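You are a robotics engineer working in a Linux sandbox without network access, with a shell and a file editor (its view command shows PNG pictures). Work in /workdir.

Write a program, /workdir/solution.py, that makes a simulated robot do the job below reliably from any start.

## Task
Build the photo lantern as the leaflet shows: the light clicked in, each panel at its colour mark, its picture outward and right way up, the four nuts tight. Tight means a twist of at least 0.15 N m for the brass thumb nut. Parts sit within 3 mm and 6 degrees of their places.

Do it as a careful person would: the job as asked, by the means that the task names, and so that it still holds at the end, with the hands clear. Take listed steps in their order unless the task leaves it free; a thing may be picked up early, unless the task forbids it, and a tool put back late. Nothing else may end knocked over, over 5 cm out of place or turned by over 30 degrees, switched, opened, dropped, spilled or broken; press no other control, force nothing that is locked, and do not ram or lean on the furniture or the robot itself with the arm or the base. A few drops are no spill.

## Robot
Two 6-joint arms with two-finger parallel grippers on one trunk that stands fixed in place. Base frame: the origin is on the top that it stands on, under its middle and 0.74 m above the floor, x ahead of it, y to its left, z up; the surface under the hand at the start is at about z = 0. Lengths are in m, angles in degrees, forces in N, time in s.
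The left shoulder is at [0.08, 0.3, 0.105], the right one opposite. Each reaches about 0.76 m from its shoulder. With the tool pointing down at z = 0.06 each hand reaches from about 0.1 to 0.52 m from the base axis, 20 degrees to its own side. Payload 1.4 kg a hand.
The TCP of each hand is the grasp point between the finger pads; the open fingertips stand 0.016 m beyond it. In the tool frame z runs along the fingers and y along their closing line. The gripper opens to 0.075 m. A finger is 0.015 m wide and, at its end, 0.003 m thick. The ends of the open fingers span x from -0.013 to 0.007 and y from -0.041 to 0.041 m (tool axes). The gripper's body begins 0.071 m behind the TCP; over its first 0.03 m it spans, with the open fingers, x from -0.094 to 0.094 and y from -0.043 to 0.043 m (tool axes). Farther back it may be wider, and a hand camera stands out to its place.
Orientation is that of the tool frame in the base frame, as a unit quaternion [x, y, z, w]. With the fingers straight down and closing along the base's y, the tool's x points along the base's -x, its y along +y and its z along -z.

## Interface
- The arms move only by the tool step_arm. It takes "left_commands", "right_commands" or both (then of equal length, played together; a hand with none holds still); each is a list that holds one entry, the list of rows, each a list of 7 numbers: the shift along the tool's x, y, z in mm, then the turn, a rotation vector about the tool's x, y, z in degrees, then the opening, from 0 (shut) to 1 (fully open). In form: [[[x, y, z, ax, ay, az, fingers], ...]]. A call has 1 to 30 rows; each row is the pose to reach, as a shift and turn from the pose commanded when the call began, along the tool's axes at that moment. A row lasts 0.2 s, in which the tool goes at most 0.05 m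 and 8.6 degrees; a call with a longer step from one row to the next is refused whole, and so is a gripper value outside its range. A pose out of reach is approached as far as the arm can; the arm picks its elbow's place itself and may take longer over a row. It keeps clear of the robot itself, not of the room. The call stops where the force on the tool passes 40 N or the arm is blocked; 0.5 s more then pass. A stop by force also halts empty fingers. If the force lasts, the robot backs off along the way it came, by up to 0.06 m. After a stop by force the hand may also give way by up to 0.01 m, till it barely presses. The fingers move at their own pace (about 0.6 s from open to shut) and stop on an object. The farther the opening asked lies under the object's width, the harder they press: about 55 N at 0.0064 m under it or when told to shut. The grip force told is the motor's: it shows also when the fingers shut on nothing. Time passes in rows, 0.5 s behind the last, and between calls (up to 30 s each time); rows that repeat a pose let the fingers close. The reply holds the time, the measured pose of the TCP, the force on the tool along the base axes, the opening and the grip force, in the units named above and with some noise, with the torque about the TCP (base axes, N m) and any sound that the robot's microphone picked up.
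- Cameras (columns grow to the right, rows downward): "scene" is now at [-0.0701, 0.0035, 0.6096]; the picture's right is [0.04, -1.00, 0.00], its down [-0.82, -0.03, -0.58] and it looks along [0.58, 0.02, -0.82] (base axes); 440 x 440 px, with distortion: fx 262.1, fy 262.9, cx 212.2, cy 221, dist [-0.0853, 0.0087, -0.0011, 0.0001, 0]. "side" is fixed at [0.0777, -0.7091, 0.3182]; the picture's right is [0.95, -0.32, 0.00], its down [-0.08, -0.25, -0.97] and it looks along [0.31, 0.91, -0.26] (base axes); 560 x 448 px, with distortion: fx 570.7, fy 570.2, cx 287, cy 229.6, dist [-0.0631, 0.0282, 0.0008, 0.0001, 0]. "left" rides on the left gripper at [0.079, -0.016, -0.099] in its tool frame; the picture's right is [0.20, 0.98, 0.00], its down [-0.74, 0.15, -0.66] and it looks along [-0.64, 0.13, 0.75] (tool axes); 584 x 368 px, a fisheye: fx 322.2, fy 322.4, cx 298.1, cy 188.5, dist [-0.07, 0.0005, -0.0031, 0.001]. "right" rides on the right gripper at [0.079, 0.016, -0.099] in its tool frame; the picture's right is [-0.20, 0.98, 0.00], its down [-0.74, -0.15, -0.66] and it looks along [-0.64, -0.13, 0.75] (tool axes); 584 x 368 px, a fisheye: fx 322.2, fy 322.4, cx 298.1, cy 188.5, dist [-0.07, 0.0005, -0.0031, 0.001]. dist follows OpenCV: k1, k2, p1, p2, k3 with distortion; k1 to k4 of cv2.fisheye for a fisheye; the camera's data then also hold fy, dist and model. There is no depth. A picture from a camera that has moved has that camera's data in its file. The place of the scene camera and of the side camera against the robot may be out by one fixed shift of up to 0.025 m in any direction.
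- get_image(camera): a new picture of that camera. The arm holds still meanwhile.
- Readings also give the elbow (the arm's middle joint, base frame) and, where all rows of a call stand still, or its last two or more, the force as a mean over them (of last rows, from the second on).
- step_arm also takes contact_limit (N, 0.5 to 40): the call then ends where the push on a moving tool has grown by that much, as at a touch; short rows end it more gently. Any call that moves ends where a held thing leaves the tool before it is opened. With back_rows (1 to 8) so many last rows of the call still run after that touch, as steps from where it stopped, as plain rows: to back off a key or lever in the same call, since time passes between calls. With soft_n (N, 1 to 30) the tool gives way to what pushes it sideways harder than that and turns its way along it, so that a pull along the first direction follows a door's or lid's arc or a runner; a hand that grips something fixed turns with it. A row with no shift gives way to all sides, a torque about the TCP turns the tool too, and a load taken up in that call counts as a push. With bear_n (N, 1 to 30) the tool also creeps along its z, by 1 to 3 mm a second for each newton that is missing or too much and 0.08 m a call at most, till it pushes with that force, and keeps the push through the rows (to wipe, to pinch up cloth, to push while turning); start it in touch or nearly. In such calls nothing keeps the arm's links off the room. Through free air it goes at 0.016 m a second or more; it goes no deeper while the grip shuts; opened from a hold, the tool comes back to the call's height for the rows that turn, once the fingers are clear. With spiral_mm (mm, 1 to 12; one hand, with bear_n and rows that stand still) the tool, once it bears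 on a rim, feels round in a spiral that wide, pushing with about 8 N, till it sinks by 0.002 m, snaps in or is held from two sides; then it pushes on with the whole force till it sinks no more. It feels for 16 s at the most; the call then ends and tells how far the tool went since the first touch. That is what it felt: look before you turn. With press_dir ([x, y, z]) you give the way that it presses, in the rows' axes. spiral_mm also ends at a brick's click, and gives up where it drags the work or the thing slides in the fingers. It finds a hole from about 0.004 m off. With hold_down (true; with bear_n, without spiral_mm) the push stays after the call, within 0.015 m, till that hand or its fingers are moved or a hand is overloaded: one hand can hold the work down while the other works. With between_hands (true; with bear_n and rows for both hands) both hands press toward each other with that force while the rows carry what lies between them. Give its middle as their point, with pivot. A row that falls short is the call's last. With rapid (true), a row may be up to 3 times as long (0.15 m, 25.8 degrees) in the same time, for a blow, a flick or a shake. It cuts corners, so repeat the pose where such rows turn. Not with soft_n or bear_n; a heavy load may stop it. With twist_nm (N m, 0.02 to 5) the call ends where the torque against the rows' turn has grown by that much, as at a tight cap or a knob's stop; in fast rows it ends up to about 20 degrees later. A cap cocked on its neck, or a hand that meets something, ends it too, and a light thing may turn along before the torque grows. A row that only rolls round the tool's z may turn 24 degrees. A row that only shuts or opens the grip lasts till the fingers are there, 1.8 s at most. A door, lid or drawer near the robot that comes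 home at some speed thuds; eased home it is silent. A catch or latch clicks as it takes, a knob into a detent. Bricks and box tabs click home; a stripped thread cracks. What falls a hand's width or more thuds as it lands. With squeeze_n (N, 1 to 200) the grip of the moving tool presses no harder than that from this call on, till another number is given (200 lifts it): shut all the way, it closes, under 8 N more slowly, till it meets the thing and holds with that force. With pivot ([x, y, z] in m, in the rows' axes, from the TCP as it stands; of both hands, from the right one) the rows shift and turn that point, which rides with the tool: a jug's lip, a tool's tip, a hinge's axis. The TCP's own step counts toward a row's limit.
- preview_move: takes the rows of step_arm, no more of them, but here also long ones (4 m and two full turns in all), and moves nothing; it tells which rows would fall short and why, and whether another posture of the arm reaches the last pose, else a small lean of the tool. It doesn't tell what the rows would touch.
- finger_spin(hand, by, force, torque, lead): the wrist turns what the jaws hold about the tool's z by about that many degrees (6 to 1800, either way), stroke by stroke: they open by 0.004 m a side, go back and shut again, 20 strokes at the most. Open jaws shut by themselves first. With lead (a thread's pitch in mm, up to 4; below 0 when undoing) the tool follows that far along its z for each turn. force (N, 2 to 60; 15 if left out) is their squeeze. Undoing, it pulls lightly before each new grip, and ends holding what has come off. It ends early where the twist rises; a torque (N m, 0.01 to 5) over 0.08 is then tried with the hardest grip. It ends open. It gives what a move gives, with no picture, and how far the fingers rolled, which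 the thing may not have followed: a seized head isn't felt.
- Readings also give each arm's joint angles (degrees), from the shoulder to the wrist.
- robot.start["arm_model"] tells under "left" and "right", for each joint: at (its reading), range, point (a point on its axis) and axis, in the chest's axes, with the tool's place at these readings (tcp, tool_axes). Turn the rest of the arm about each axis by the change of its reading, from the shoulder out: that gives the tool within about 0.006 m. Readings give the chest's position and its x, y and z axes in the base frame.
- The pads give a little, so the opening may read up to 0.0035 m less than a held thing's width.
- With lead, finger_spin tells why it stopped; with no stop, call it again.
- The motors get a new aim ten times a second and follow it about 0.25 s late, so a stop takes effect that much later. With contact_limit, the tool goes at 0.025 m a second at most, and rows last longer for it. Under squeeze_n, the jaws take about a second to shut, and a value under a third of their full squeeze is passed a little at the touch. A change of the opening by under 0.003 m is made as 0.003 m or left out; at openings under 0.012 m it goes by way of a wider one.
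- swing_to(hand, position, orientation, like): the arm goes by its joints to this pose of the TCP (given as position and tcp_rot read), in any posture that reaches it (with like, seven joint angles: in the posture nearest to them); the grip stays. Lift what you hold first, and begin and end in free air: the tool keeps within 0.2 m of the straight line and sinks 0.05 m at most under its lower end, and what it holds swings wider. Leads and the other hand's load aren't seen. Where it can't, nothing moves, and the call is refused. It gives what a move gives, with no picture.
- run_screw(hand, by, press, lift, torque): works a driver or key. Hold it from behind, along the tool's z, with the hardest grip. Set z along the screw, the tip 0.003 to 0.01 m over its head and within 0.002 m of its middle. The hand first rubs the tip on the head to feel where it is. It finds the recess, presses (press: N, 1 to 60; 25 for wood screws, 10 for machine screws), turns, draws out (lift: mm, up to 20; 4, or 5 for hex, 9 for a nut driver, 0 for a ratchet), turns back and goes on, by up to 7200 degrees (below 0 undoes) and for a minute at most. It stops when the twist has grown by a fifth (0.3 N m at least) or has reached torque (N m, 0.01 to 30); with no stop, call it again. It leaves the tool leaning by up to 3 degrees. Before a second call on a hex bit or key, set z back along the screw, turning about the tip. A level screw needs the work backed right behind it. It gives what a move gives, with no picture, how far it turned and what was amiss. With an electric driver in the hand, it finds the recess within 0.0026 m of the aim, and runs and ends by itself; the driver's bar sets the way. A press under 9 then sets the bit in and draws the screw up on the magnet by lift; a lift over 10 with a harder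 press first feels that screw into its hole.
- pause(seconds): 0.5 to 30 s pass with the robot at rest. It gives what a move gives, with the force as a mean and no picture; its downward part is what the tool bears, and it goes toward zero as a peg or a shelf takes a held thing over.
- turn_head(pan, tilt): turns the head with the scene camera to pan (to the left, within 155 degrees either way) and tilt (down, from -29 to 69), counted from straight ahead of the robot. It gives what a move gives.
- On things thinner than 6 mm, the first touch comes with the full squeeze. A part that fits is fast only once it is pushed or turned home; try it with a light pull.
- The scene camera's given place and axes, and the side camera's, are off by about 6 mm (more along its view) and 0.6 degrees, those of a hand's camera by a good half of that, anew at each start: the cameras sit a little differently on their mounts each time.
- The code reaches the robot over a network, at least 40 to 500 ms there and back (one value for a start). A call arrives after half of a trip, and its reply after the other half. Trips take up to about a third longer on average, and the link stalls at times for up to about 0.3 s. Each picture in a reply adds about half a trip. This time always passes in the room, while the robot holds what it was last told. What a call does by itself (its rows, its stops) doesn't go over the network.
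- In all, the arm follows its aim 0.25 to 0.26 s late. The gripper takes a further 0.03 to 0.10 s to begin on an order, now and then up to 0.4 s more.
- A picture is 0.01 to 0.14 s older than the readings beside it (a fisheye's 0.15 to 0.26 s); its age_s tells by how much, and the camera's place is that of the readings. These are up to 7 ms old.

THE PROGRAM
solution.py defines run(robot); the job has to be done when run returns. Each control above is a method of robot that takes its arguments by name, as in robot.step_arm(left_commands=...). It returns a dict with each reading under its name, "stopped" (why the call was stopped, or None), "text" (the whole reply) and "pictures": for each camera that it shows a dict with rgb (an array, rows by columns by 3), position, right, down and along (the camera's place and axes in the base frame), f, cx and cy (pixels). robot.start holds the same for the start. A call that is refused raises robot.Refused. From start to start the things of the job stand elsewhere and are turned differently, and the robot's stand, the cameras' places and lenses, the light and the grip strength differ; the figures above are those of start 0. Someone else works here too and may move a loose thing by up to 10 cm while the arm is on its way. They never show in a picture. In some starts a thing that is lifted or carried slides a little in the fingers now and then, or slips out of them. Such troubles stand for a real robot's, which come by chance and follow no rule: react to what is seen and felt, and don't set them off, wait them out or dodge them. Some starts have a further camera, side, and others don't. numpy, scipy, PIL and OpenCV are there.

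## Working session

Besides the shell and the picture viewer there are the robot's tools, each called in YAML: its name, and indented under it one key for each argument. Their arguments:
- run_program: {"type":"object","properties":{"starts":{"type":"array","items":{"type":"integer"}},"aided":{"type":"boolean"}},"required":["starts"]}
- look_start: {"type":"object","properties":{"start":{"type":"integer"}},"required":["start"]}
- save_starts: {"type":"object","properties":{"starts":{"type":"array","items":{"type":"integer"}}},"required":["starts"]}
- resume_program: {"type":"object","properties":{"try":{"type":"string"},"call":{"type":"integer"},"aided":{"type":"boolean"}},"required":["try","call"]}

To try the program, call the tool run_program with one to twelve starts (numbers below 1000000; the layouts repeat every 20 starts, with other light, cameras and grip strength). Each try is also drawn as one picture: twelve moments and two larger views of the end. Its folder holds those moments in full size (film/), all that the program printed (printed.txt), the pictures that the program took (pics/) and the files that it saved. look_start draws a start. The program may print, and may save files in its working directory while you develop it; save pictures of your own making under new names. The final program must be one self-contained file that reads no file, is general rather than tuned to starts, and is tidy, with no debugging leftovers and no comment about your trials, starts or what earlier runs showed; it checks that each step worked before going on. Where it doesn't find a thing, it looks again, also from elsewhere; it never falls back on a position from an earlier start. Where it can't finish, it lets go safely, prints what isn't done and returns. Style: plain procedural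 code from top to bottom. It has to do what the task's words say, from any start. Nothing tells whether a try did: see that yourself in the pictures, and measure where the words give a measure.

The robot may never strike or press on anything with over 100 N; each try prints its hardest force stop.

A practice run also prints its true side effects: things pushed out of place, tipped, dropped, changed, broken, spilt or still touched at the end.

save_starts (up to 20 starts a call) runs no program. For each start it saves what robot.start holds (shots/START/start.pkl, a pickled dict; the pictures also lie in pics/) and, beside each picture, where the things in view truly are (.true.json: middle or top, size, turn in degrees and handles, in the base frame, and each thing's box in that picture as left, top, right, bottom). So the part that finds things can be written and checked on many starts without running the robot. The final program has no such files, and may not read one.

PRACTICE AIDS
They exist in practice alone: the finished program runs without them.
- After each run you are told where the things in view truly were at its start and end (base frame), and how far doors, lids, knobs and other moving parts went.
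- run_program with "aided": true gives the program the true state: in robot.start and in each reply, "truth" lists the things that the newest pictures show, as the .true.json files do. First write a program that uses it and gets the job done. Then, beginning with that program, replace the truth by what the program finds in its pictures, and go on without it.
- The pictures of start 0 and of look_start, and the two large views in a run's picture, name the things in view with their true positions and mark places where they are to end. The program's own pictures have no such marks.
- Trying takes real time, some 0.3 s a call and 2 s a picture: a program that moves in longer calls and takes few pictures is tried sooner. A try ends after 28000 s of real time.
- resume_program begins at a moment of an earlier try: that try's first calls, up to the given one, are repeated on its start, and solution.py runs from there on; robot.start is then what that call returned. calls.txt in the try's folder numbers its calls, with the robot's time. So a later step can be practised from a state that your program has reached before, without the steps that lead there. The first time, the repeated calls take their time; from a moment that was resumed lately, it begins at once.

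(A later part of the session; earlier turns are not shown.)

run_program:
  starts: [221,222,224,227,230,233,236,239]
  aided: true

```text
start 221: the program ran to its end; ended at 1346 s after 858 calls; force stops 0; side effects: none; picture: runs/031_start221/film.png
truly, at the start (base frame, m): lantern post middle [0.407, 0.18, 0.056], turned -90.0 degrees; red lantern panel middle [0.375, -0.23, 0.054], turned -90.0 degrees; lantern post middle [0.345, 0.18, 0.056], turned -90.0 degrees; yellow lantern panel middle [0.309, -0.122, 0.054], turned -90.0 degrees; lantern post middle [0.407, 0.25, 0.056], turned -90.0 degrees; green lantern panel middle [0.309, -0.23, 0.054], turned -90.0 degrees; lantern post middle [0.345, 0.25, 0.056], turned -90.0 degrees; blue lantern panel middle [0.375, -0.122, 0.054], turned -90.0 degrees; lantern roof middle [0.239, 0.308, 0.028], turned -66.0 degrees; lantern puck light middle [0.393, -0.022, 0.023], turned -101.0 degrees; brass thumb nut middle [0.232, -0.075, 0.019], turned 100.0 degrees; brass thumb nut middle [0.209, -0.173, 0.019], turned 111.0 degrees; brass thumb nut middle [0.129, -0.197, 0.009], turned 71.0 degrees; brass thumb nut middle [0.217, -0.254, 0.019], turned -90.0 degrees; lantern base middle [0.283, 0.03, 0.068], turned -90.0 degrees; lantern kit board middle [0.305, 0.03, 0.013], turned -90.0 degrees
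truly, at the end (base frame, m): lantern post middle [0.238, 0.075, 0.068], turned -92.0 degrees; red lantern panel middle [0.237, 0.03, 0.069], turned -90.0 degrees; lantern post middle [0.328, 0.075, 0.068], turned -88.0 degrees; yellow lantern panel middle [0.284, -0.015, 0.069], turned 0.0 degrees; lantern post middle [0.238, -0.015, 0.068], turned 180.0 degrees; green lantern panel middle [0.328, 0.029, 0.069], turned 90.0 degrees; lantern post middle [0.328, -0.015, 0.068], turned 180.0 degrees; blue lantern panel middle [0.283, 0.074, 0.069], turned 180.0 degrees; lantern roof middle [0.296, 0.164, 0.039], turned -139.0 degrees; lantern puck light middle [0.283, 0.03, 0.038], turned -162.0 degrees; brass thumb nut middle [0.232, -0.075, 0.019], turned 100.0 degrees; brass thumb nut middle [0.209, -0.173, 0.019], turned 111.0 degrees; brass thumb nut middle [0.129, -0.197, 0.009], turned 71.0 degrees; brass thumb nut middle [0.217, -0.254, 0.019], turned -90.0 degrees; orange club t-shirt middle [0.265, -0.584, 0.033], its own corners (two of the hem, then the upper outer ends) [[0.199, -0.587, 0.002], [0.256, -0.589, 0.001], [0.293, -0.683, 0.001], [0.208, -0.506, 0.006]], the middle of its top edge [0.347, -0.59, 0.002], 20% lying open
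Stopped: the roof wasn't found. Not done: the roof, nut 1, nut 2, nut 3, nut 4.

start 222: the program ran to its end; ended at 1853 s after 1169 calls; force stops 0; side effects: none; picture: runs/031_start222/film.png
truly, at the start (base frame, m): lantern post middle [0.457, 0.23, 0.056], turned -90.0 degrees; red lantern panel middle [0.425, -0.18, 0.054], turned -90.0 degrees; lantern post middle [0.395, 0.23, 0.056], turned -90.0 degrees; yellow lantern panel middle [0.359, -0.072, 0.054], turned -90.0 degrees; lantern post middle [0.457, 0.3, 0.056], turned -90.0 degrees; green lantern panel middle [0.359, -0.18, 0.054], turned -90.0 degrees; lantern post middle [0.395, 0.3, 0.056], turned -90.0 degrees; blue lantern panel middle [0.425, -0.072, 0.054], turned -90.0 degrees; lantern roof middle [0.251, 0.352, 0.028], turned 65.0 degrees; lantern puck light middle [0.436, 0.077, 0.023], turned -170.0 degrees; brass thumb nut middle [0.272, -0.008, 0.019], turned -105.0 degrees; brass thumb nut middle [0.228, -0.11, 0.019], turned 38.0 degrees; brass thumb nut middle [0.178, -0.151, 0.009], turned -3.0 degrees; brass thumb nut middle [0.267, -0.204, 0.019], turned -90.0 degrees; lantern base middle [0.333, 0.08, 0.068], turned -90.0 degrees; lantern kit board middle [0.355, 0.08, 0.013], turned -90.0 degrees
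truly, at the end (base frame, m): lantern post middle [0.287, 0.124, 0.068], turned -91.0 degrees; red lantern panel middle [0.287, 0.079, 0.069], turned -89.0 degrees; lantern post middle [0.378, 0.125, 0.068], turned -89.0 degrees; yellow lantern panel middle [0.334, 0.034, 0.069], turned 1.0 degrees; lantern post middle [0.288, 0.034, 0.068], turned -180.0 degrees; green lantern panel middle [0.378, 0.08, 0.069], turned 90.0 degrees; lantern post middle [0.378, 0.035, 0.068], turned -89.0 degrees; blue lantern panel middle [0.332, 0.124, 0.069], turned -180.0 degrees; lantern roof middle [0.335, 0.209, 0.037], turned 22.0 degrees; lantern puck light middle [0.455, 0.37, 0.032], turned 179.0 degrees; brass thumb nut middle [0.272, -0.008, 0.019], turned -105.0 degrees; brass thumb nut middle [0.228, -0.11, 0.019], turned 38.0 degrees; brass thumb nut middle [0.178, -0.151, 0.009], turned -3.0 degrees; brass thumb nut middle [0.267, -0.204, 0.019], turned -90.0 degrees; orange club t-shirt middle [0.315, -0.534, 0.033], its own corners (two of the hem, then the upper outer ends) [[0.249, -0.537, 0.002], [0.306, -0.539, 0.001], [0.343, -0.633, 0.001], [0.258, -0.456, 0.006]], the middle of its top edge [0.397, -0.54, 0.002], 20% lying open
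Stopped: the roof wasn't found. Not done: the roof, nut 1, nut 2, nut 3, nut 4.

start 224: the program ran to its end; ended at 1639 s after 1037 calls; force stops 0; side effects: none; picture: runs/031_start224/film.png
truly, at the start (base frame, m): lantern post middle [0.457, 0.13, 0.056], turned -90.0 degrees; red lantern panel middle [0.425, -0.28, 0.054], turned -90.0 degrees; lantern post middle [0.395, 0.13, 0.056], turned -90.0 degrees; yellow lantern panel middle [0.359, -0.172, 0.054], turned -90.0 degrees; lantern post middle [0.457, 0.2, 0.056], turned -90.0 degrees; green lantern panel middle [0.359, -0.28, 0.054], turned -90.0 degrees; lantern post middle [0.395, 0.2, 0.056], turned -90.0 degrees; blue lantern panel middle [0.425, -0.172, 0.054], turned -90.0 degrees; lantern roof middle [0.293, 0.128, 0.028], turned -95.0 degrees; lantern puck light middle [0.452, -0.092, 0.023], turned -6.0 degrees; brass thumb nut middle [0.223, -0.118, 0.019], turned -180.0 degrees; brass thumb nut middle [0.267, -0.196, 0.019], turned -90.0 degrees; brass thumb nut middle [0.191, -0.218, 0.009], turned 80.0 degrees; brass thumb nut middle [0.278, -0.287, 0.019], turned -70.0 degrees; lantern kit board middle [0.355, -0.02, 0.013], turned -90.0 degrees; lantern base middle [0.333, -0.02, 0.068], turned -90.0 degrees
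truly, at the end (base frame, m): lantern post middle [0.288, 0.025, 0.068], turned 180.0 degrees; red lantern panel middle [0.287, -0.02, 0.069], turned -90.0 degrees; lantern post middle [0.378, 0.025, 0.068], turned -90.0 degrees; yellow lantern panel middle [0.333, -0.066, 0.069], turned 0.0 degrees; lantern post middle [0.288, -0.065, 0.068], turned -180.0 degrees; green lantern panel middle [0.378, -0.019, 0.069], turned 90.0 degrees; lantern post middle [0.378, -0.065, 0.068], turned -180.0 degrees; blue lantern panel middle [0.333, 0.025, 0.069], turned 180.0 degrees; lantern roof middle [0.334, -0.02, 0.131], turned -90.0 degrees; lantern puck light middle [0.333, -0.02, 0.038], turned 42.0 degrees; brass thumb nut middle [0.378, -0.065, 0.131], turned -3.0 degrees; brass thumb nut middle [0.414, 0.036, 0.021], turned -133.0 degrees; brass thumb nut middle [0.288, 0.025, 0.131], turned 17.0 degrees; brass thumb nut middle [0.378, 0.025, 0.131], turned -43.0 degrees; lantern base middle [0.333, -0.02, 0.068], turned -90.0 degrees; lantern kit board middle [0.355, -0.02, 0.013], turned -90.0 degrees
The lantern is built.

start 227: the program ran to its end; ended at 1990 s after 1148 calls; force stops 0; side effects: none; picture: runs/031_start227/film.png
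truly, at the start (base frame, m): lantern post middle [0.457, 0.18, 0.056], turned -90.0 degrees; red lantern panel middle [0.425, -0.23, 0.054], turned -90.0 degrees; lantern post middle [0.395, 0.18, 0.056], turned -90.0 degrees; yellow lantern panel middle [0.359, -0.122, 0.054], turned -90.0 degrees; lantern post middle [0.457, 0.25, 0.056], turned -90.0 degrees; green lantern panel middle [0.359, -0.23, 0.054], turned -90.0 degrees; lantern post middle [0.395, 0.25, 0.056], turned -90.0 degrees; blue lantern panel middle [0.425, -0.122, 0.054], turned -90.0 degrees; lantern roof middle [0.288, 0.296, 0.028], turned -131.0 degrees; lantern puck light middle [0.452, -0.028, 0.023], turned 108.0 degrees; brass thumb nut middle [0.199, -0.07, 0.011], turned -83.0 degrees; brass thumb nut middle [0.241, -0.167, 0.019], turned 37.0 degrees; brass thumb nut middle [0.227, -0.212, 0.019], turned -168.0 degrees; brass thumb nut middle [0.284, -0.269, 0.019], turned -48.0 degrees; photo lantern leaflet middle [0.612, 0.103, 0.133], turned -88.0 degrees; lantern base middle [0.333, 0.03, 0.068], turned -90.0 degrees
truly, at the end (base frame, m): lantern post middle [0.457, 0.18, 0.056], turned -90.0 degrees; red lantern panel middle [0.485, -0.344, 0.002], turned -167.0 degrees; lantern post middle [0.377, 0.072, 0.056], turned -91.0 degrees; yellow lantern panel middle [0.364, -0.153, 0.054], turned -90.0 degrees; lantern post middle [0.449, 0.091, 0.056], turned 179.0 degrees; green lantern panel middle [0.358, -0.232, 0.054], turned -90.0 degrees; lantern post middle [0.38, -0.02, 0.056], turned -180.0 degrees; blue lantern panel middle [0.479, -0.156, 0.013], turned -100.0 degrees; lantern roof middle [0.288, 0.296, 0.028], turned -131.0 degrees; lantern puck light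 middle [0.349, -0.001, 0.023], turned -95.0 degrees; brass thumb nut middle [0.192, -0.067, 0.011], turned -73.0 degrees; brass thumb nut middle [0.241, -0.167, 0.019], turned 37.0 degrees; brass thumb nut middle [0.227, -0.212, 0.019], turned -168.0 degrees; brass thumb nut middle [0.284, -0.269, 0.019], turned -48.0 degrees; orange club t-shirt middle [0.315, -0.584, 0.033], its own corners (two of the hem, then the upper outer ends) [[0.249, -0.587, 0.002], [0.306, -0.589, 0.001], [0.343, -0.683, 0.001], [0.258, -0.506, 0.006]], the middle of its top edge [0.397, -0.59, 0.002], 20% lying open; lantern base middle [0.287, 0.005, 0.082], turned 78.0 degrees
Stopped: the post 0 stuck on its way down. Not done: post 3, post 4, the blue panel, the green panel, the yellow panel, the red panel, the roof, nut 1, nut 2, nut 3, nut 4.

start 230: the program ran to its end; ended at 1435 s after 874 calls; force stops 0; side effects: none; picture: runs/031_start230/film.png
truly, at the start (base frame, m): lantern post middle [0.457, 0.13, 0.056], turned -90.0 degrees; red lantern panel middle [0.425, -0.28, 0.054], turned -90.0 degrees; lantern post middle [0.395, 0.13, 0.056], turned -90.0 degrees; yellow lantern panel middle [0.359, -0.172, 0.054], turned -90.0 degrees; lantern post middle [0.457, 0.2, 0.056], turned -90.0 degrees; green lantern panel middle [0.359, -0.28, 0.054], turned -90.0 degrees; lantern post middle [0.395, 0.2, 0.056], turned -90.0 degrees; blue lantern panel middle [0.425, -0.172, 0.054], turned -90.0 degrees; lantern roof middle [0.237, 0.175, 0.028], turned 68.0 degrees; lantern puck light middle [0.441, 0.003, 0.023], turned -108.0 degrees; brass thumb nut middle [0.288, -0.115, 0.019], turned 150.0 degrees; brass thumb nut middle [0.181, -0.185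, 0.009], turned -62.0 degrees; brass thumb nut middle [0.236, -0.213, 0.019], turned -28.0 degrees; brass thumb nut middle [0.255, -0.297, 0.019], turned -80.0 degrees; lantern kit board middle [0.355, -0.02, 0.013], turned -90.0 degrees; lantern base middle [0.333, -0.02, 0.068], turned -90.0 degrees
truly, at the end (base frame, m): lantern post middle [0.287, 0.026, 0.068], turned 180.0 degrees; red lantern panel middle [0.287, -0.019, 0.069], turned -90.0 degrees; lantern post middle [0.378, 0.026, 0.068], turned -90.0 degrees; yellow lantern panel middle [0.333, -0.065, 0.069], turned 0.0 degrees; lantern post middle [0.287, -0.065, 0.068], turned -179.0 degrees; green lantern panel middle [0.377, -0.019, 0.069], turned 90.0 degrees; lantern post middle [0.378, -0.065, 0.068], turned 180.0 degrees; blue lantern panel middle [0.333, 0.026, 0.069], turned -180.0 degrees; lantern roof middle [0.333, -0.019, 0.131], turned 0.0 degrees; lantern puck light middle [0.333, -0.02, 0.038], turned -163.0 degrees; brass thumb nut middle [0.378, -0.065, 0.131], turned 158.0 degrees; brass thumb nut middle [0.288, -0.065, 0.131], turned -54.0 degrees; brass thumb nut middle [0.288, 0.025, 0.131], turned 116.0 degrees; brass thumb nut middle [0.378, 0.025, 0.131], turned -102.0 degrees; lantern base middle [0.333, -0.02, 0.068], turned -90.0 degrees; lantern kit board middle [0.355, -0.02, 0.013], turned -90.0 degrees
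The lantern is built.

start 233: the program ran to its end; ended at 1661 s after 993 calls; force stops 0; side effects: none; picture: runs/031_start233/film.png
truly, at the start (base frame, m): lantern post middle [0.407, 0.18, 0.056], turned -90.0 degrees; red lantern panel middle [0.375, -0.23, 0.054], turned -90.0 degrees; lantern post middle [0.345, 0.18, 0.056], turned -90.0 degrees; yellow lantern panel middle [0.309, -0.122, 0.054], turned -90.0 degrees; lantern post middle [0.407, 0.25, 0.056], turned -90.0 degrees; green lantern panel middle [0.309, -0.23, 0.054], turned -90.0 degrees; lantern post middle [0.345, 0.25, 0.056], turned -90.0 degrees; blue lantern panel middle [0.375, -0.122, 0.054], turned -90.0 degrees; lantern roof middle [0.21, 0.194, 0.028], turned -45.0 degrees; lantern puck light middle [0.406, 0.108, 0.023], turned 177.0 degrees; brass thumb nut middle [0.153, -0.101, 0.009], turned -103.0 degrees; brass thumb nut middle [0.217, -0.146, 0.019], turned -90.0 degrees; brass thumb nut middle [0.232, -0.196, 0.019], turned 81.0 degrees; brass thumb nut middle [0.217, -0.254, 0.019], turned -90.0 degrees; photo lantern leaflet middle [0.569, -0.077, 0.133], turned -88.0 degrees; lantern base middle [0.283, 0.03, 0.068], turned -90.0 degrees
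truly, at the end (base frame, m): lantern post middle [0.239, 0.076, 0.068], turned -180.0 degrees; red lantern panel middle [0.239, 0.031, 0.069], turned -90.0 degrees; lantern post middle [0.329, 0.076, 0.068], turned -90.0 degrees; yellow lantern panel middle [0.284, -0.016, 0.069], turned 0.0 degrees; lantern post middle [0.239, -0.015, 0.068], turned 179.0 degrees; green lantern panel middle [0.328, 0.031, 0.069], turned 90.0 degrees; lantern post middle [0.329, -0.015, 0.068], turned -180.0 degrees; blue lantern panel middle [0.284, 0.076, 0.069], turned -180.0 degrees; lantern roof middle [0.284, 0.03, 0.131], turned -90.0 degrees; lantern puck light middle [0.283, 0.03, 0.038], turned 125.0 degrees; brass thumb nut middle [0.238, -0.015, 0.131], turned 70.0 degrees; brass thumb nut middle [0.238, 0.075, 0.131], turned 60.0 degrees; brass thumb nut middle [0.328, 0.075, 0.131], turned 31.0 degrees; brass thumb nut middle [0.328, -0.015, 0.131], turned -54.0 degrees; lantern base middle [0.283, 0.03, 0.068], turned -90.0 degrees; orange club t-shirt middle [0.265, -0.584, 0.033], its own corners (two of the hem, then the upper outer ends) [[0.199, -0.587, 0.002], [0.256, -0.589, 0.001], [0.293, -0.683, 0.001], [0.208, -0.506, 0.006]], the middle of its top edge [0.347, -0.59, 0.002], 20% lying open
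The lantern is built.

start 236: the program ran to its end; ended at 1593 s after 1024 calls; force stops 0; side effects: none; picture: runs/031_start236/film.png
truly, at the start (base frame, m): lantern post middle [0.457, 0.13, 0.056], turned -90.0 degrees; red lantern panel middle [0.425, -0.28, 0.054], turned -90.0 degrees; lantern post middle [0.395, 0.13, 0.056], turned -90.0 degrees; yellow lantern panel middle [0.359, -0.172, 0.054], turned -90.0 degrees; lantern post middle [0.457, 0.2, 0.056], turned -90.0 degrees; green lantern panel middle [0.359, -0.28, 0.054], turned -90.0 degrees; lantern post middle [0.395, 0.2, 0.056], turned -90.0 degrees; blue lantern panel middle [0.425, -0.172, 0.054], turned -90.0 degrees; lantern roof middle [0.223, 0.125, 0.028], turned 90.0 degrees; lantern puck light middle [0.452, -0.087, 0.023], turned -112.0 degrees; brass thumb nut middle [0.198, -0.179, 0.011], turned 81.0 degrees; brass thumb nut middle [0.267, -0.196, 0.019], turned -90.0 degrees; brass thumb nut middle [0.178, -0.238, 0.009], turned -96.0 degrees; brass thumb nut middle [0.241, -0.324, 0.019], turned -15.0 degrees; lantern kit board middle [0.355, -0.02, 0.013], turned -90.0 degrees; lantern base middle [0.333, -0.02, 0.068], turned -90.0 degrees
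truly, at the end (base frame, m): lantern post middle [0.288, 0.025, 0.068], turned -180.0 degrees; red lantern panel middle [0.288, -0.021, 0.069], turned -90.0 degrees; lantern post middle [0.378, 0.025, 0.068], turned -90.0 degrees; yellow lantern panel middle [0.333, -0.066, 0.069], turned 0.0 degrees; lantern post middle [0.287, -0.065, 0.068], turned 179.0 degrees; green lantern panel middle [0.378, -0.02, 0.069], turned 90.0 degrees; lantern post middle [0.378, -0.066, 0.068], turned -180.0 degrees; blue lantern panel middle [0.333, 0.025, 0.069], turned -180.0 degrees; lantern roof middle [0.333, -0.02, 0.131], turned 90.0 degrees; lantern puck light middle [0.333, -0.02, 0.038], turned -93.0 degrees; brass thumb nut middle [0.288, 0.025, 0.131], turned 52.0 degrees; brass thumb nut middle [0.378, 0.025, 0.131], turned 143.0 degrees; brass thumb nut middle [0.378, -0.065, 0.131], turned -134.0 degrees; brass thumb nut middle [0.288, -0.065, 0.131], turned -55.0 degrees; lantern base middle [0.333, -0.02, 0.068], turned -90.0 degrees; lantern kit board middle [0.355, -0.02, 0.013], turned -90.0 degrees
The lantern is built.

start 239: the program ran to its end; ended at 1539 s after 859 calls; force stops 0; side effects: none; picture: runs/031_start239/film.png
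truly, at the start (base frame, m): lantern post middle [0.457, 0.13, 0.056], turned -90.0 degrees; red lantern panel middle [0.425, -0.28, 0.054], turned -90.0 degrees; lantern post middle [0.395, 0.13, 0.056], turned -90.0 degrees; yellow lantern panel middle [0.359, -0.172, 0.054], turned -90.0 degrees; lantern post middle [0.457, 0.2, 0.056], turned -90.0 degrees; green lantern panel middle [0.359, -0.28, 0.054], turned -90.0 degrees; lantern post middle [0.395, 0.2, 0.056], turned -90.0 degrees; blue lantern panel middle [0.425, -0.172, 0.054], turned -90.0 degrees; lantern roof middle [0.287, 0.15, 0.028], turned 1.0 degrees; lantern puck light middle [0.452, 0.012, 0.023], turned 28.0 degrees; brass thumb nut middle [0.246, -0.117, 0.019], turned -14.0 degrees; brass thumb nut middle [0.279, -0.162, 0.019], turned 20.0 degrees; brass thumb nut middle [0.225, -0.214, 0.019], turned -169.0 degrees; brass thumb nut middle [0.251, -0.333, 0.019], turned -59.0 degrees; lantern kit board middle [0.355, -0.02, 0.013], turned -90.0 degrees; lantern base middle [0.333, -0.02, 0.068], turned -90.0 degrees
truly, at the end (base frame, m): lantern post middle [0.288, 0.025, 0.068], turned 180.0 degrees; red lantern panel middle [0.288, -0.02, 0.069], turned -90.0 degrees; lantern post middle [0.378, 0.025, 0.068], turned -90.0 degrees; yellow lantern panel middle [0.333, -0.066, 0.069], turned 0.0 degrees; lantern post middle [0.288, -0.065, 0.068], turned 179.0 degrees; green lantern panel middle [0.379, -0.019, 0.069], turned 90.0 degrees; lantern post middle [0.378, -0.065, 0.068], turned 180.0 degrees; blue lantern panel middle [0.334, 0.026, 0.069], turned -180.0 degrees; lantern roof middle [0.323, 0.13, 0.029], turned 0.0 degrees; lantern puck light middle [0.333, -0.02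, 0.038], turned 35.0 degrees; brass thumb nut middle [0.246, -0.117, 0.019], turned -14.0 degrees; brass thumb nut middle [0.279, -0.162, 0.019], turned 21.0 degrees; brass thumb nut middle [0.225, -0.214, 0.019], turned -169.0 degrees; brass thumb nut middle [0.251, -0.333, 0.019], turned -59.0 degrees; orange club t-shirt middle [0.315, -0.634, 0.033], its own corners (two of the hem, then the upper outer ends) [[0.249, -0.637, 0.002], [0.306, -0.639, 0.001], [0.343, -0.733, 0.001], [0.258, -0.556, 0.006]], the middle of its top edge [0.397, -0.64, 0.002], 20% lying open
Stopped: the roof wasn't found. Not done: the roof, nut 1, nut 2, nut 3, nut 4.
```

```bash
cd /workdir && ls && wc -l src/*.py | tail -60 && ls runs | tail -20
```

```text
__pycache__
ba1.py
ba2.py
ba3.py
body_pts.pkl
build.py
cal4.pkl
clean_029.py
dev.py
ds.sh
dumpat.py
dumps
e1.py
e2.py
e3.py
e4.py
ed.py
env.py
fake.py
fake2.py
fake3.py
fake4.py
fall
fk.sh
gw.pkl
kcal.py
kcal2.py
kcal3.py
kcal4.py
kin.py
lastpics.py
lg.py
mk.sh
par.py
pics
replay.py
resume.pkl
runs
shots
sm.sh
solution.py
src
src_v1
src_v2
src_v3
src_v4
src_v5
src_v6
src_v7
src_v8
start0
sv.py
t1.py
t10.py
t11.py
t12.py
t13.py
t14.py
t15.py
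t16.py
t17.py
t18.py
t19.py
t2.py
t20.py
t21.py
t22.py
t23.py
t24.py
t25.py
t26.py
t27.py
t28.py
t29.py
t3.py
t30.py
t31.py
t32.py
t33.py
t34.py
t35.py
t36.py
t4.py
t40.py
t41.py
t42.py
t43.py
t44.py
t45.py
t5.py
t50.py
t51.py
t52.py
t53.py
t54.py
t55.py
t56.py
t57.py
t58.py
t59.py
t6.py
t60.py
t61.py
t62.py
t63.py
t64.py
t65.py
t66.py
t67.py
t68.py
t69.py
t7.py
t70.py
t71.py
t8.py
t80.py
t81.py
t82.py
t83.py
t84.py
t85.py
t86.py
t87.py
t88.py
t89.py
t9.py
tools_dump.py
tools_dump2.py
tr.py
tru.py
view
vis0.py
   200 src/arm.py
    49 src/dbg.py
   261 src/est.py
    27 src/exp1.py
    17 src/exp10.py
    25 src/exp11.py
     3 src/exp12.py
    23 src/exp2.py
    13 src/exp20.py
    26 src/exp21.py
    23 src/exp22.py
    40 src/exp3.py
    28 src/exp30.py
    22 src/exp4.py
    10 src/exp40.py
    33 src/exp41.py
    24 src/exp42.py
    39 src/exp5.py
    18 src/exp6.py
    22 src/exp7.py
    63 src/exp8.py
    16 src/exp9.py
   170 src/fallen.py
   138 src/find.py
   302 src/fit.py
   106 src/geo.py
    10 src/head.py
   460 src/hold.py
   103 src/job.py
    75 src/motion0.py
   140 src/nuts.py
   268 src/plan.py
   127 src/right.py
   238 src/seek.py
   202 src/shapes.py
   218 src/steps.py
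  3539 total
029_start202
029_start203
029_start205
029_start206
029_start207
029_start208
029_start209
029_start212
029_start215
029_start218
030_start2
030_start5
031_start221
031_start222
031_start224
031_start227
031_start230
031_start233
031_start236
031_start239
```

```bash
cd /workdir && cat ds.sh && ./ds.sh 031 2>&1 | cut -c1-220 | head -150
```

```text
#!/bin/bash
# ds.sh NNN : digest of drop tests
for d in $(ls -d runs/$1_* | sort -V); do echo "== ${d#runs/}"; grep -E "FAILED|RESULT|DROP|orient|hand over|bad gap|Error|\] grip |inspect" $d/log.txt | awk '/DROP/{on=1} on||/FAILED|failed|Error/{print} /RESULT/{on=0}' | sed -E "s/(\.[0-9]{2})[0-9]+/\1/g; s/ +/ /g; s/fingers.*//; s/; the commanded.*//; s/stopped in row.*hand\): //; s/DROP (\w+).*/DROP \1/; s/(hand over \w+ \S+).*/\1/; s/^\S+ inspect \w+ (. )?[0-9]+ \[(\S+).*/i\2/; s/.*FAILED dropped//; s/(the )?(panel|post|nut) [0-9] ?//g; s/grip /g/; s/FAILED/F/; s/(RESULT failed).*/\1/" | grep . | cut -c1-70 | tr '\n' '|' | sed -E 's/(RESULT [^|]*)\|/\1\n/g; s/\[([0-9]+)\] /\1 /g'; echo; done
== 031_start221
61 DROP light|69 inspect light 0 0.88 [0.88 0.84 0.73 0. ]|69 glight 0.66 left |110 RESULT light ok
482 DROP roof|491 inspect roof 0 0.0 [0.]|498 inspect roof 0 0.0 [0.]|516 inspect roof 0 0.0 [0.]|522 inspect roof 0 0.0 [0.]|533 inspect roof 0 0.0 [0.]|539 inspect roof 0 0.0 [0.]|546 inspect roof 0 0.0 [0.]|551 inspec

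== 031_start222
56 DROP light|65 inspect light 11 0.0 [0.8 0.75 0.74 0. ]|65 glight 1.0 left |85 inspect light 5 0.0 [0.87 0.79 0.52 0. ]|85 glight 1.0 left |88 F the light wasn't where it had been|91 inspect light 0 0.5 [0.5 0. 0. 0. ]
834 DROP roof|843 inspect roof 0 0.0 [0.]|848 inspect roof 0 0.0 [0.]|867 inspect roof 0 0.0 [0.]|872 inspect roof 0 0.0 [0.]|884 inspect roof 0 0.0 [0.]|890 inspect roof 0 0.0 [0.]|909 F the roof wasn't found|913 inspec

== 031_start224
64 DROP light|74 inspect light 0 0.79 [0.79 0. 0. 0. ]|74 glight 1.0 right |113 RESULT light ok
486 DROP roof|493 inspect roof 0 0.89 [0.89 0.89 0. 0. ]|493 groof 1.0 left |523 RESULT roof ok
542 DROP nut|551 inspect 0 0.84 [0.85 0. 0. 0. ]|551 g1.0 right |584 RESULT ok
606 DROP nut|616 inspect 1 0.56 [0.87 0.62 0.6 0.57]|616 g0.59 right |639 inspect 1 0.0 [0.92 0. 0. 0. ]|639 g1.0 right |663 inspect 5 0.0 [0.79 0.77 0.66 0.64]|663 g1.0 right |687 inspect 6 0.0 [0.8 0.78 0.61 0.54]|687 
777 DROP nut|787 inspect 8 0.0 [0.9 0.88 0.62 0.61]|795 g1.0 right |816 inspect 11 0.0 [0.79 0.52 0. 0. ]|816 g1.0 right |840 inspect 0 0.92 [0.93 0.52 0. 0. ]|840 g1.0 right |873 RESULT ok
924 F wasn't gripped|949 F wasn't where it had been|976 F wasn't where it had been|1023 F no way was found to hold |1027 F no way was found to hold |1031 F no way was found to hold |1031 RESULT failed

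== 031_start227
65 DROP light|73 inspect light 0 0.0 [0. 0. 0. 0.]|79 inspect light 0 0.0 [0. 0. 0. 0.]|88 inspect light 1 0.59 [0.67 0.6 0.54 0. ]|88 glight 0.48 left |110 inspect light 1 0.0 [0.75 0. 0. 0. ]|110 glight 1.0 left |116 F
591 F doesn't sit in its place|711 F doesn't sit in its place|777 F wasn't gripped|905 F doesn't sit in its place|995 F stuck on its way down|1020 F stuck on its way down|1045 F stuck on its way down|1072 F stuck on its 

== 031_start230
62 DROP light|78 inspect light 0 0.57 [0.57 0. 0. 0. ]|84 inspect light 0 0.72 [0.73 0. 0. 0. ]|84 glight 1.0 right |129 RESULT light ok
523 DROP roof|532 inspect roof 0 0.0 [0.]|538 inspect roof 0 0.76 [0.77]|538 groof 1.0 left |571 RESULT roof ok
596 DROP nut|606 inspect 0 0.87 [0.88 0. 0. 0. ]|606 g1.0 right |641 RESULT ok
668 DROP nut|678 inspect 0 0.70 [0.71 0.56 0.55 0. ]|678 g1.0 right |713 RESULT ok
758 DROP nut|768 inspect 0 0.96 [0.96 0.55 0.52 0.5 ]|768 g1.0 right |801 RESULT ok
824 DROP nut|834 inspect 0 0.98 [0.98 0.57 0.52 0.51]|834 g1.0 right |868 RESULT ok

== 031_start233
69 DROP light|77 inspect light 0 0.75 [0.76 0.7 0. 0. ]|77 glight 0.72 left |117 RESULT light ok
507 DROP roof|513 inspect roof 0 0.91 [0.91 0.89 0. 0. ]|518 groof 1.0 left |549 RESULT roof ok
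574 DROP nut|584 inspect 0 0.94 [0.95 0. 0. 0. ]|587 g1.0 right |636 RESULT ok
659 DROP nut|668 inspect 0 0.85 [0.86 0.5 0. 0. ]|671 g1.0 right |702 RESULT ok
726 DROP nut|736 inspect 2 0.0 [0.95 0. 0. 0. ]|736 g0.66 right |766 inspect 1 0.0 [0.87 0. 0. 0. ]|771 g1.0 right |796 inspect 12 0.0 [0.8 0.6 0.51 0. ]|799 g1.0 right |824 inspect 0 0.96 [0.96 0.5 0.5 0. ]|827 g1.0 rig
944 DROP nut|953 inspect 0 0.91 [0.91 0.52 0.52 0.5 ]|956 g1.0 left |987 RESULT ok

== 031_start236
54 F the light wasn't where it had been|85 DROP light|99 inspect light 0 0.57 [0.58 0. 0. 0. ]|104 inspect light 0 0.75 [0.76 0. 0. 0. ]|104 glight 1.0 right |142 RESULT light ok
515 DROP roof|525 inspect roof 0 0.94 [0.94]|525 groof 1.0 left |556 RESULT roof ok
575 DROP nut|585 inspect 5 0.0 [0.88 0.88 0.79 0.77]|585 g1.0 right |609 inspect 5 0.0 [0.77 0.52 0.52 0. ]|609 g1.0 right |634 inspect 11 0.0 [0.72 0.52 0. 0. ]|634 g1.0 right |658 inspect 0 0.84 [0.85 0.58 0.57 0.52]|6
722 DROP nut|732 inspect 0 0.98 [0.98 0.52 0. 0. ]|732 g1.0 right |761 RESULT ok
777 F the right arm was stopped: out of reach|829 DROP nut|839 inspect 0 0.91 [0.91 0.55 0.55 0.51]|839 g1.0 right |868 RESULT ok
891 DROP nut|901 inspect 20 0.0 [0.87 0.83 0.6 0.53]|901 g1.0 right |922 inspect 22 0.0 [0.64 0.64 0.62 0. ]|922 g1.0 right |947 inspect 0 0.86 [0.86 0.57 0.52 0.52]|947 g1.0 right |1018 RESULT ok

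== 031_start239
63 F the light wasn't gripped|105 DROP light|113 inspect light 0 0.81 [0.83 0.83 0.82 0. ]|113 glight 0.76 left |142 F the light isn't seen in the |170 RESULT light ok
558 DROP roof|568 inspect roof 0 0.0 [0.]|574 inspect roof 0 0.0 [0.]|622 F the roof wasn't found|626 inspect roof 0 0.0 [0.]|632 inspect roof 0 0.0 [0.]|680 F the roof wasn't found|684 inspect roof 0 0.0 [0.]|690 inspec
```

```bash
cd /workdir && cat src/seek.py
```

```text
# ---------------------------------------------------------------- finding the loose parts

# The parts that have no known place, as the pins and the stands are for the posts and the panels.
loose = []
# For each panel, the looks of its picture as it stood in its stand.
faces = {}
CELL, MAP_HEIGHT = 2.0, 16.0
MAP = np.stack(np.meshgrid(np.arange(-260, 240, CELL), np.arange(-470, 471, CELL), indexing="ij"), -1)


def table_map(pic, T):
    """A picture with the kit at T in its camera, redrawn as a map of the table: red, green and blue."""
    image = sample(pic["rgb"], project(pic, carry(T, np.dstack([MAP, np.full(MAP.shape[:2], MAP_HEIGHT)]))))
    return cv2.split(image.astype(np.float32) + 6)


def shifted(image, x, y):
    return sample(image, np.indices(image.shape).transpose(1, 2, 0)[..., ::-1] + np.array([y, x]) / CELL)


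def blob_score(image, radius, around):
    """How far round spots stand out from nearly all their surroundings."""
    outside = np.sort([shifted(cv2.GaussianBlur(image, (0, 0), 1.2), x, y) for x, y in ring(0, 0, around, 10)], 0)
    return cv2.GaussianBlur(image, (0, 0), radius / CELL / 2) - outside[-3]


def nut_score(red, green, blue):
    brass = (green - blue) / (green + blue) * np.clip((red / green - 1) * 8, 0, 1) * np.clip(green / red * 5 - 2, 0, 1)
    return blob_score(brass, 9, 20) / 0.16, 0 * red


def light_score(red, green, blue):
    white = np.log(np.minimum(green, blue))
    return blob_score(np.maximum(white, np.median(white[90:200, 80:390])), 17, 33) / 0.3, 0 * red


def roof_score(red, green, blue):
    """How well a brown square, at its best turn, stands out along its rim."""
    brown = cv2.GaussianBlur(np.minimum((red - green) / (red + green), (green - blue) / (green + blue)), (0, 0), 1)
    scores = []
    for yaw in range(0, 90, 5):
        rim = [(R @ (54, y), R @ (66, y)) for R in (turn(yaw + k * 90)[:2, :2] for k in range(4)) for y in (-45, 0, 45)]
        total = sum(np.clip((shifted(brown, *a) - shifted(brown, *b)) / 0.05, -0.5, 1) for a, b in rim)
        scores.append(cv2.GaussianBlur(total / 7, (0, 0), 1.5))
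    return np.max(scores, 0), np.argmax(scores, 0) * 5.0


# For each kind of loose part: its score, the height of what is seen of it, and its least distance to another.
LOOKS = {"roof": (roof_score, 6, 90), "light": (light_score, 19, 40), "nut": (nut_score, 13, 21)}
# The other ways in which the round parts can rest: their slope, and the height of their middle.
RESTS = {"light": ((180, 14), (90, 22), (45, 22)), "nut": ((180, 7), (90, 11.4), (52.5, 10.9))}


def ground_at(kind, x, y, margin=0.0):
    """The height of what a kind of part would lie on: the table, the mat, the base or the roof."""
    middle = {"roof": MAT_TOP, "nut": MAT_TOP if "roof" in loose else ROOF_TOP}.get(kind, BASE_TOP)
    on_mat = (abs(x - 22.2) < 135 + margin) & (abs(y) < 320 + margin)
    return np.where(np.maximum(abs(x), abs(y)) < 60 + margin, middle, MAT_TOP * on_mat)[()]


def ways_to_lie(kind, x, y, yaw):
    """The poses in which a part seen at x, y can rest, the usual one first."""
    lies = [pose(R=turn(yaw))]
    if kind in RESTS:
        lies += [pose((0, 0, height), turn(way) @ rot((0, slope, 0))) @ pose((0, 0, -10))
                 for slope, height in RESTS[kind] for way in range(0, 360 if slope < 180 else 1, 30)]
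    levels = dict.fromkeys(ground_at(kind, x, y, margin) for margin in ((20,) if kind == "roof" else (0, 8, -8)))
    return [pose((x, y, z)) @ lie for lie in lies for z in levels]


def put_loose(name, T):
    """Notes a part as lying at about T; it is surer of its height and slope than of its place."""
    kind = kind_of(name)
    shape = KINDS[kind]["shape"]
    middle = shape["centre"] if KINDS[kind]["flat"] else (0, 0, 5 if kind == "roof" else 10)
    x, y, _ = carry(T, middle)
    uneven = ground_at(kind, x, y, shape["radius"] / 2) != ground_at(kind, x, y, -shape["radius"] / 2)
    leaning = KINDS[kind]["flat"] and tilt_of(T) > 25 and np.abs(T[2, :3]).max() < 0.99999
    slope = 4 if uneven or leaning else 0.4
    spin = 3 if kind in ("roof", "post", "panel") else 10 if abs(T[2, 2]) < 0.8 else 0.1
    put(name, T, along_axes(T, (4, 4, slope / 2, slope, slope, spin)), None, shape, middle)


def known_in(T):
    return {name: (thing["shape"], T @ place_of(name)) for name, thing in things.items() if name not in BOUNDS}


def spots_in(pic, T, kind):
    """The places (x, y, turn, score) at which a kind of part seems to lie, the likeliest first."""
    score_of, height, apart = LOOKS[kind]
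    score, yaw = score_of(*table_map(pic, T))
    known, eye = known_in(T), inv(T)[:3, 3]
    twins = [part for name, part in known.items() if kind_of(name) == kind]
    spots = []
    while score.max() > 1 and len(spots) < 8:
        cell = np.unravel_index(score.argmax(), score.shape)
        way = (*MAP[cell], MAP_HEIGHT) - eye
        for level in (ROOF_TOP, BASE_TOP, MAT_TOP, 0):
            point = eye + way * (level + height - eye[2]) / way[2]
            if ground_at(kind, *point[:2], 3) >= level:
                break
        around = carry(T, np.c_[ring(*point[:2], height / 2, 8), np.full(8, point[2])])
        shown = in_picture(pic, project(pic, around))
        shown &= ~hidden(around, all_but(known), margin=1) & ~hidden(around * 2, twins, margin=3)
        if shown.sum() > 3 and room_at(point[None], "room") > 0 and room_at(point[None], "robot") > -20:
            spots.append(np.r_[point[:2], yaw[cell], score[cell]])
        score[np.linalg.norm(MAP - MAP[cell], axis=2) < apart] = 0
    log("   spots", kind, np.array(spots[:5])[:, [0, 1, 3]].round(1).tolist() if spots else "")  #DBG
    return spots


def overview():
    """Swings both arms aside and takes a picture with the head's camera; gives it with the kit's pose in it."""
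    for hand in HANDS:
        rest(hand, 40)
    pic = dict(link["robot"].get_image(camera="scene")["pictures"]["scene"])
    return pic, align_scene(pic)


def survey(name):
    """Notes where the head's camera shows the loose parts.

    Gives the picture, the kit's pose in it, and the likely spots for the named part."""
    pic, T = overview()
    names = [part for part in dict.fromkeys([name, *loose]) if kind_of(part) in LOOKS]
    for part in names:
        things.pop(part, None)
    spots = {}
    for kind in LOOKS:
        sought = [part for part in names if kind_of(part) == kind]
        spots[kind] = spots_in(pic, T, kind) if sought else []
        for part, spot in zip(sought, spots[kind]):
            put_loose(part, ways_to_lie(kind, *spot[:3])[0])
    return pic, T, spots.get(kind_of(name))


def inspect(name, poses, least=0.55):
    """Looks closely whether a part lies in one of these poses, and notes the first unless another fits clearly better.

    No other part may be taken for it."""
    put_loose(name, poses[0])
    shape = things[name]["shape"]
    target = carry(poses[0], shape["centre"])
    for hand in nearest_hands(target):
        rest(other(hand))
        if not go_and_watch(hand, target, [name], (), np.array([135, 165, 205, 255, 315]) + shape["radius"]):
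            continue
        pic = look(hand)
        sight([pic], "board")
        blockers = all_but(blockers_for(hand), name)
        shares = []
        DBG["mute"] = True  #DBG
        for T in poses:
            put_loose(name, T)
            shares.append(match([(pic, blockers)], name)[0])
        DBG["mute"] = False  #DBG
        best = 0 if shares[0] > max(shares) - (0.04 if tried else 0.08) else np.argmax(shares)
        log("   inspect", name, best, shares[0], np.sort(shares)[::-1][:4])  #DBG
        put_loose(name, poses[best])
        if max(shares) > least and sight([pic], name, doubt_of(name, (2, 2, 3, 8, 8, 1))):
            middle = carry(place_of(name), [shape["centre"]])
            return all(room_at(middle, part) > 0 for part in things if part not in (name, *loose, *BOUNDS))
        put_loose(name, poses[0])
    return False


def view_from(hand, target, aside=0.0):
    """A picture of the table round target from a hand's camera, with the kit's pose in it; None if out of reach."""
    rest(other(hand))
    for lean, away in ((12, 270), (25, 290), (40, 310), (55, 330)):
        try:
            travel(hand, view_pose(hand, target, facing(bearing(hand, target) + aside, lean), away), OPEN)
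        except Failed:
            continue
        pic = look(hand)
        sight([pic], "board")
        return pic, inv(tool(hand) @ mount_of(hand))


def find_loose(name):
    """Finds the light, the roof or a nut with the head's camera, or else with the hands' from all round."""
    kind, looked_at = kind_of(name), []
    for target in (None, None, None, (-60, -170), (-60, 170), (70, -130), (70, 130), (-30, -330), (-30, 330),
                   (-140, 0), (0, 0), None):
        if target is None:
            spots = survey(name)[2]
        else:
            things.pop(name, None)
            view = view_from(nearest_hands(target)[0], np.array([*target, MAT_TOP]))
            spots = spots_in(*view, kind) if view else []
        spots = [spot for spot in spots if all(np.hypot(*(spot - each)[:2]) > 10 for each in looked_at)]
        for spot in spots[:2 if target else 1]:
            looked_at.append(spot)
            for part in loose:
                if kind_of(part) == kind and part in things and np.hypot(*(place_of(part)[:2, 3] - spot[:2])) < 12:
                    del things[part]
            if inspect(name, ways_to_lie(kind, *spot[:3])):
                return True
    return False


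def face_in(pic, T, blockers):
    """The pixels of a grid on the picture of a panel at T in the camera, and which of them are in view."""
    points = carry(T, [(1.5, y, z) for z in np.arange(6, 83, 2) for y in np.arange(-32, 33, 2)])
    uv = project(pic, points)
    faced = inv(T)[0, 3] > 0.3 * np.linalg.norm(T[:3, 3])
    return uv[None], in_picture(pic, uv) & ~hidden(points, blockers, margin=2, skip=3) & faced


def pattern_of(pic, uv):
    """The detail of a panel's picture, without the shading across it."""
    light = np.log(sample(colours(pic), uv)[0, :, 0] + 0.01).reshape(39, 33)
    return (cv2.GaussianBlur(light, (0, 0), 0.8) - cv2.GaussianBlur(light, (0, 0), 5)).ravel()


def read_panels():
    """Looks at the panels in their stands, tells them apart by colour, and keeps how each picture looks upright."""
    counts = np.zeros((len(PANELS), len(SIDES)))
    for n, target in enumerate([(60, -152, 60), (60, -260, 60), None, (60, -206, 90)]):
        view = overview() if target is None else view_from("right", np.array(target))
        if view:
            pic, T = view
            masks = colour_masks(pic)
            for k, name in enumerate(PANELS):
                if target and sight([pic], name):
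                    T = inv(tool("right") @ mount_of("right"))
                parts = blockers_for("right") if target else known_in(T)
                uv, shown = face_in(pic, parts[name][1], all_but(parts, name))
                counts[k] += [sample(masks[colour], uv)[0, shown].sum() for colour in SIDES]
                faces.setdefault(name, []).append((pattern_of(pic, uv), shown))
        shares = counts / (counts.sum(1, keepdims=True) + 50)
        log("panel colours", shares.ravel(), [f[-1][1].mean().round(2) for f in faces.values()])  #DBG
        colours_found = linear_sum_assignment(-shares)[1]
        if n and np.sort(shares[range(len(PANELS)), colours_found])[1] > 0.55:
            return {list(SIDES)[k]: name for k, name in zip(colours_found, PANELS)}
    raise Failed("the panels' colours couldn't be told apart")
```

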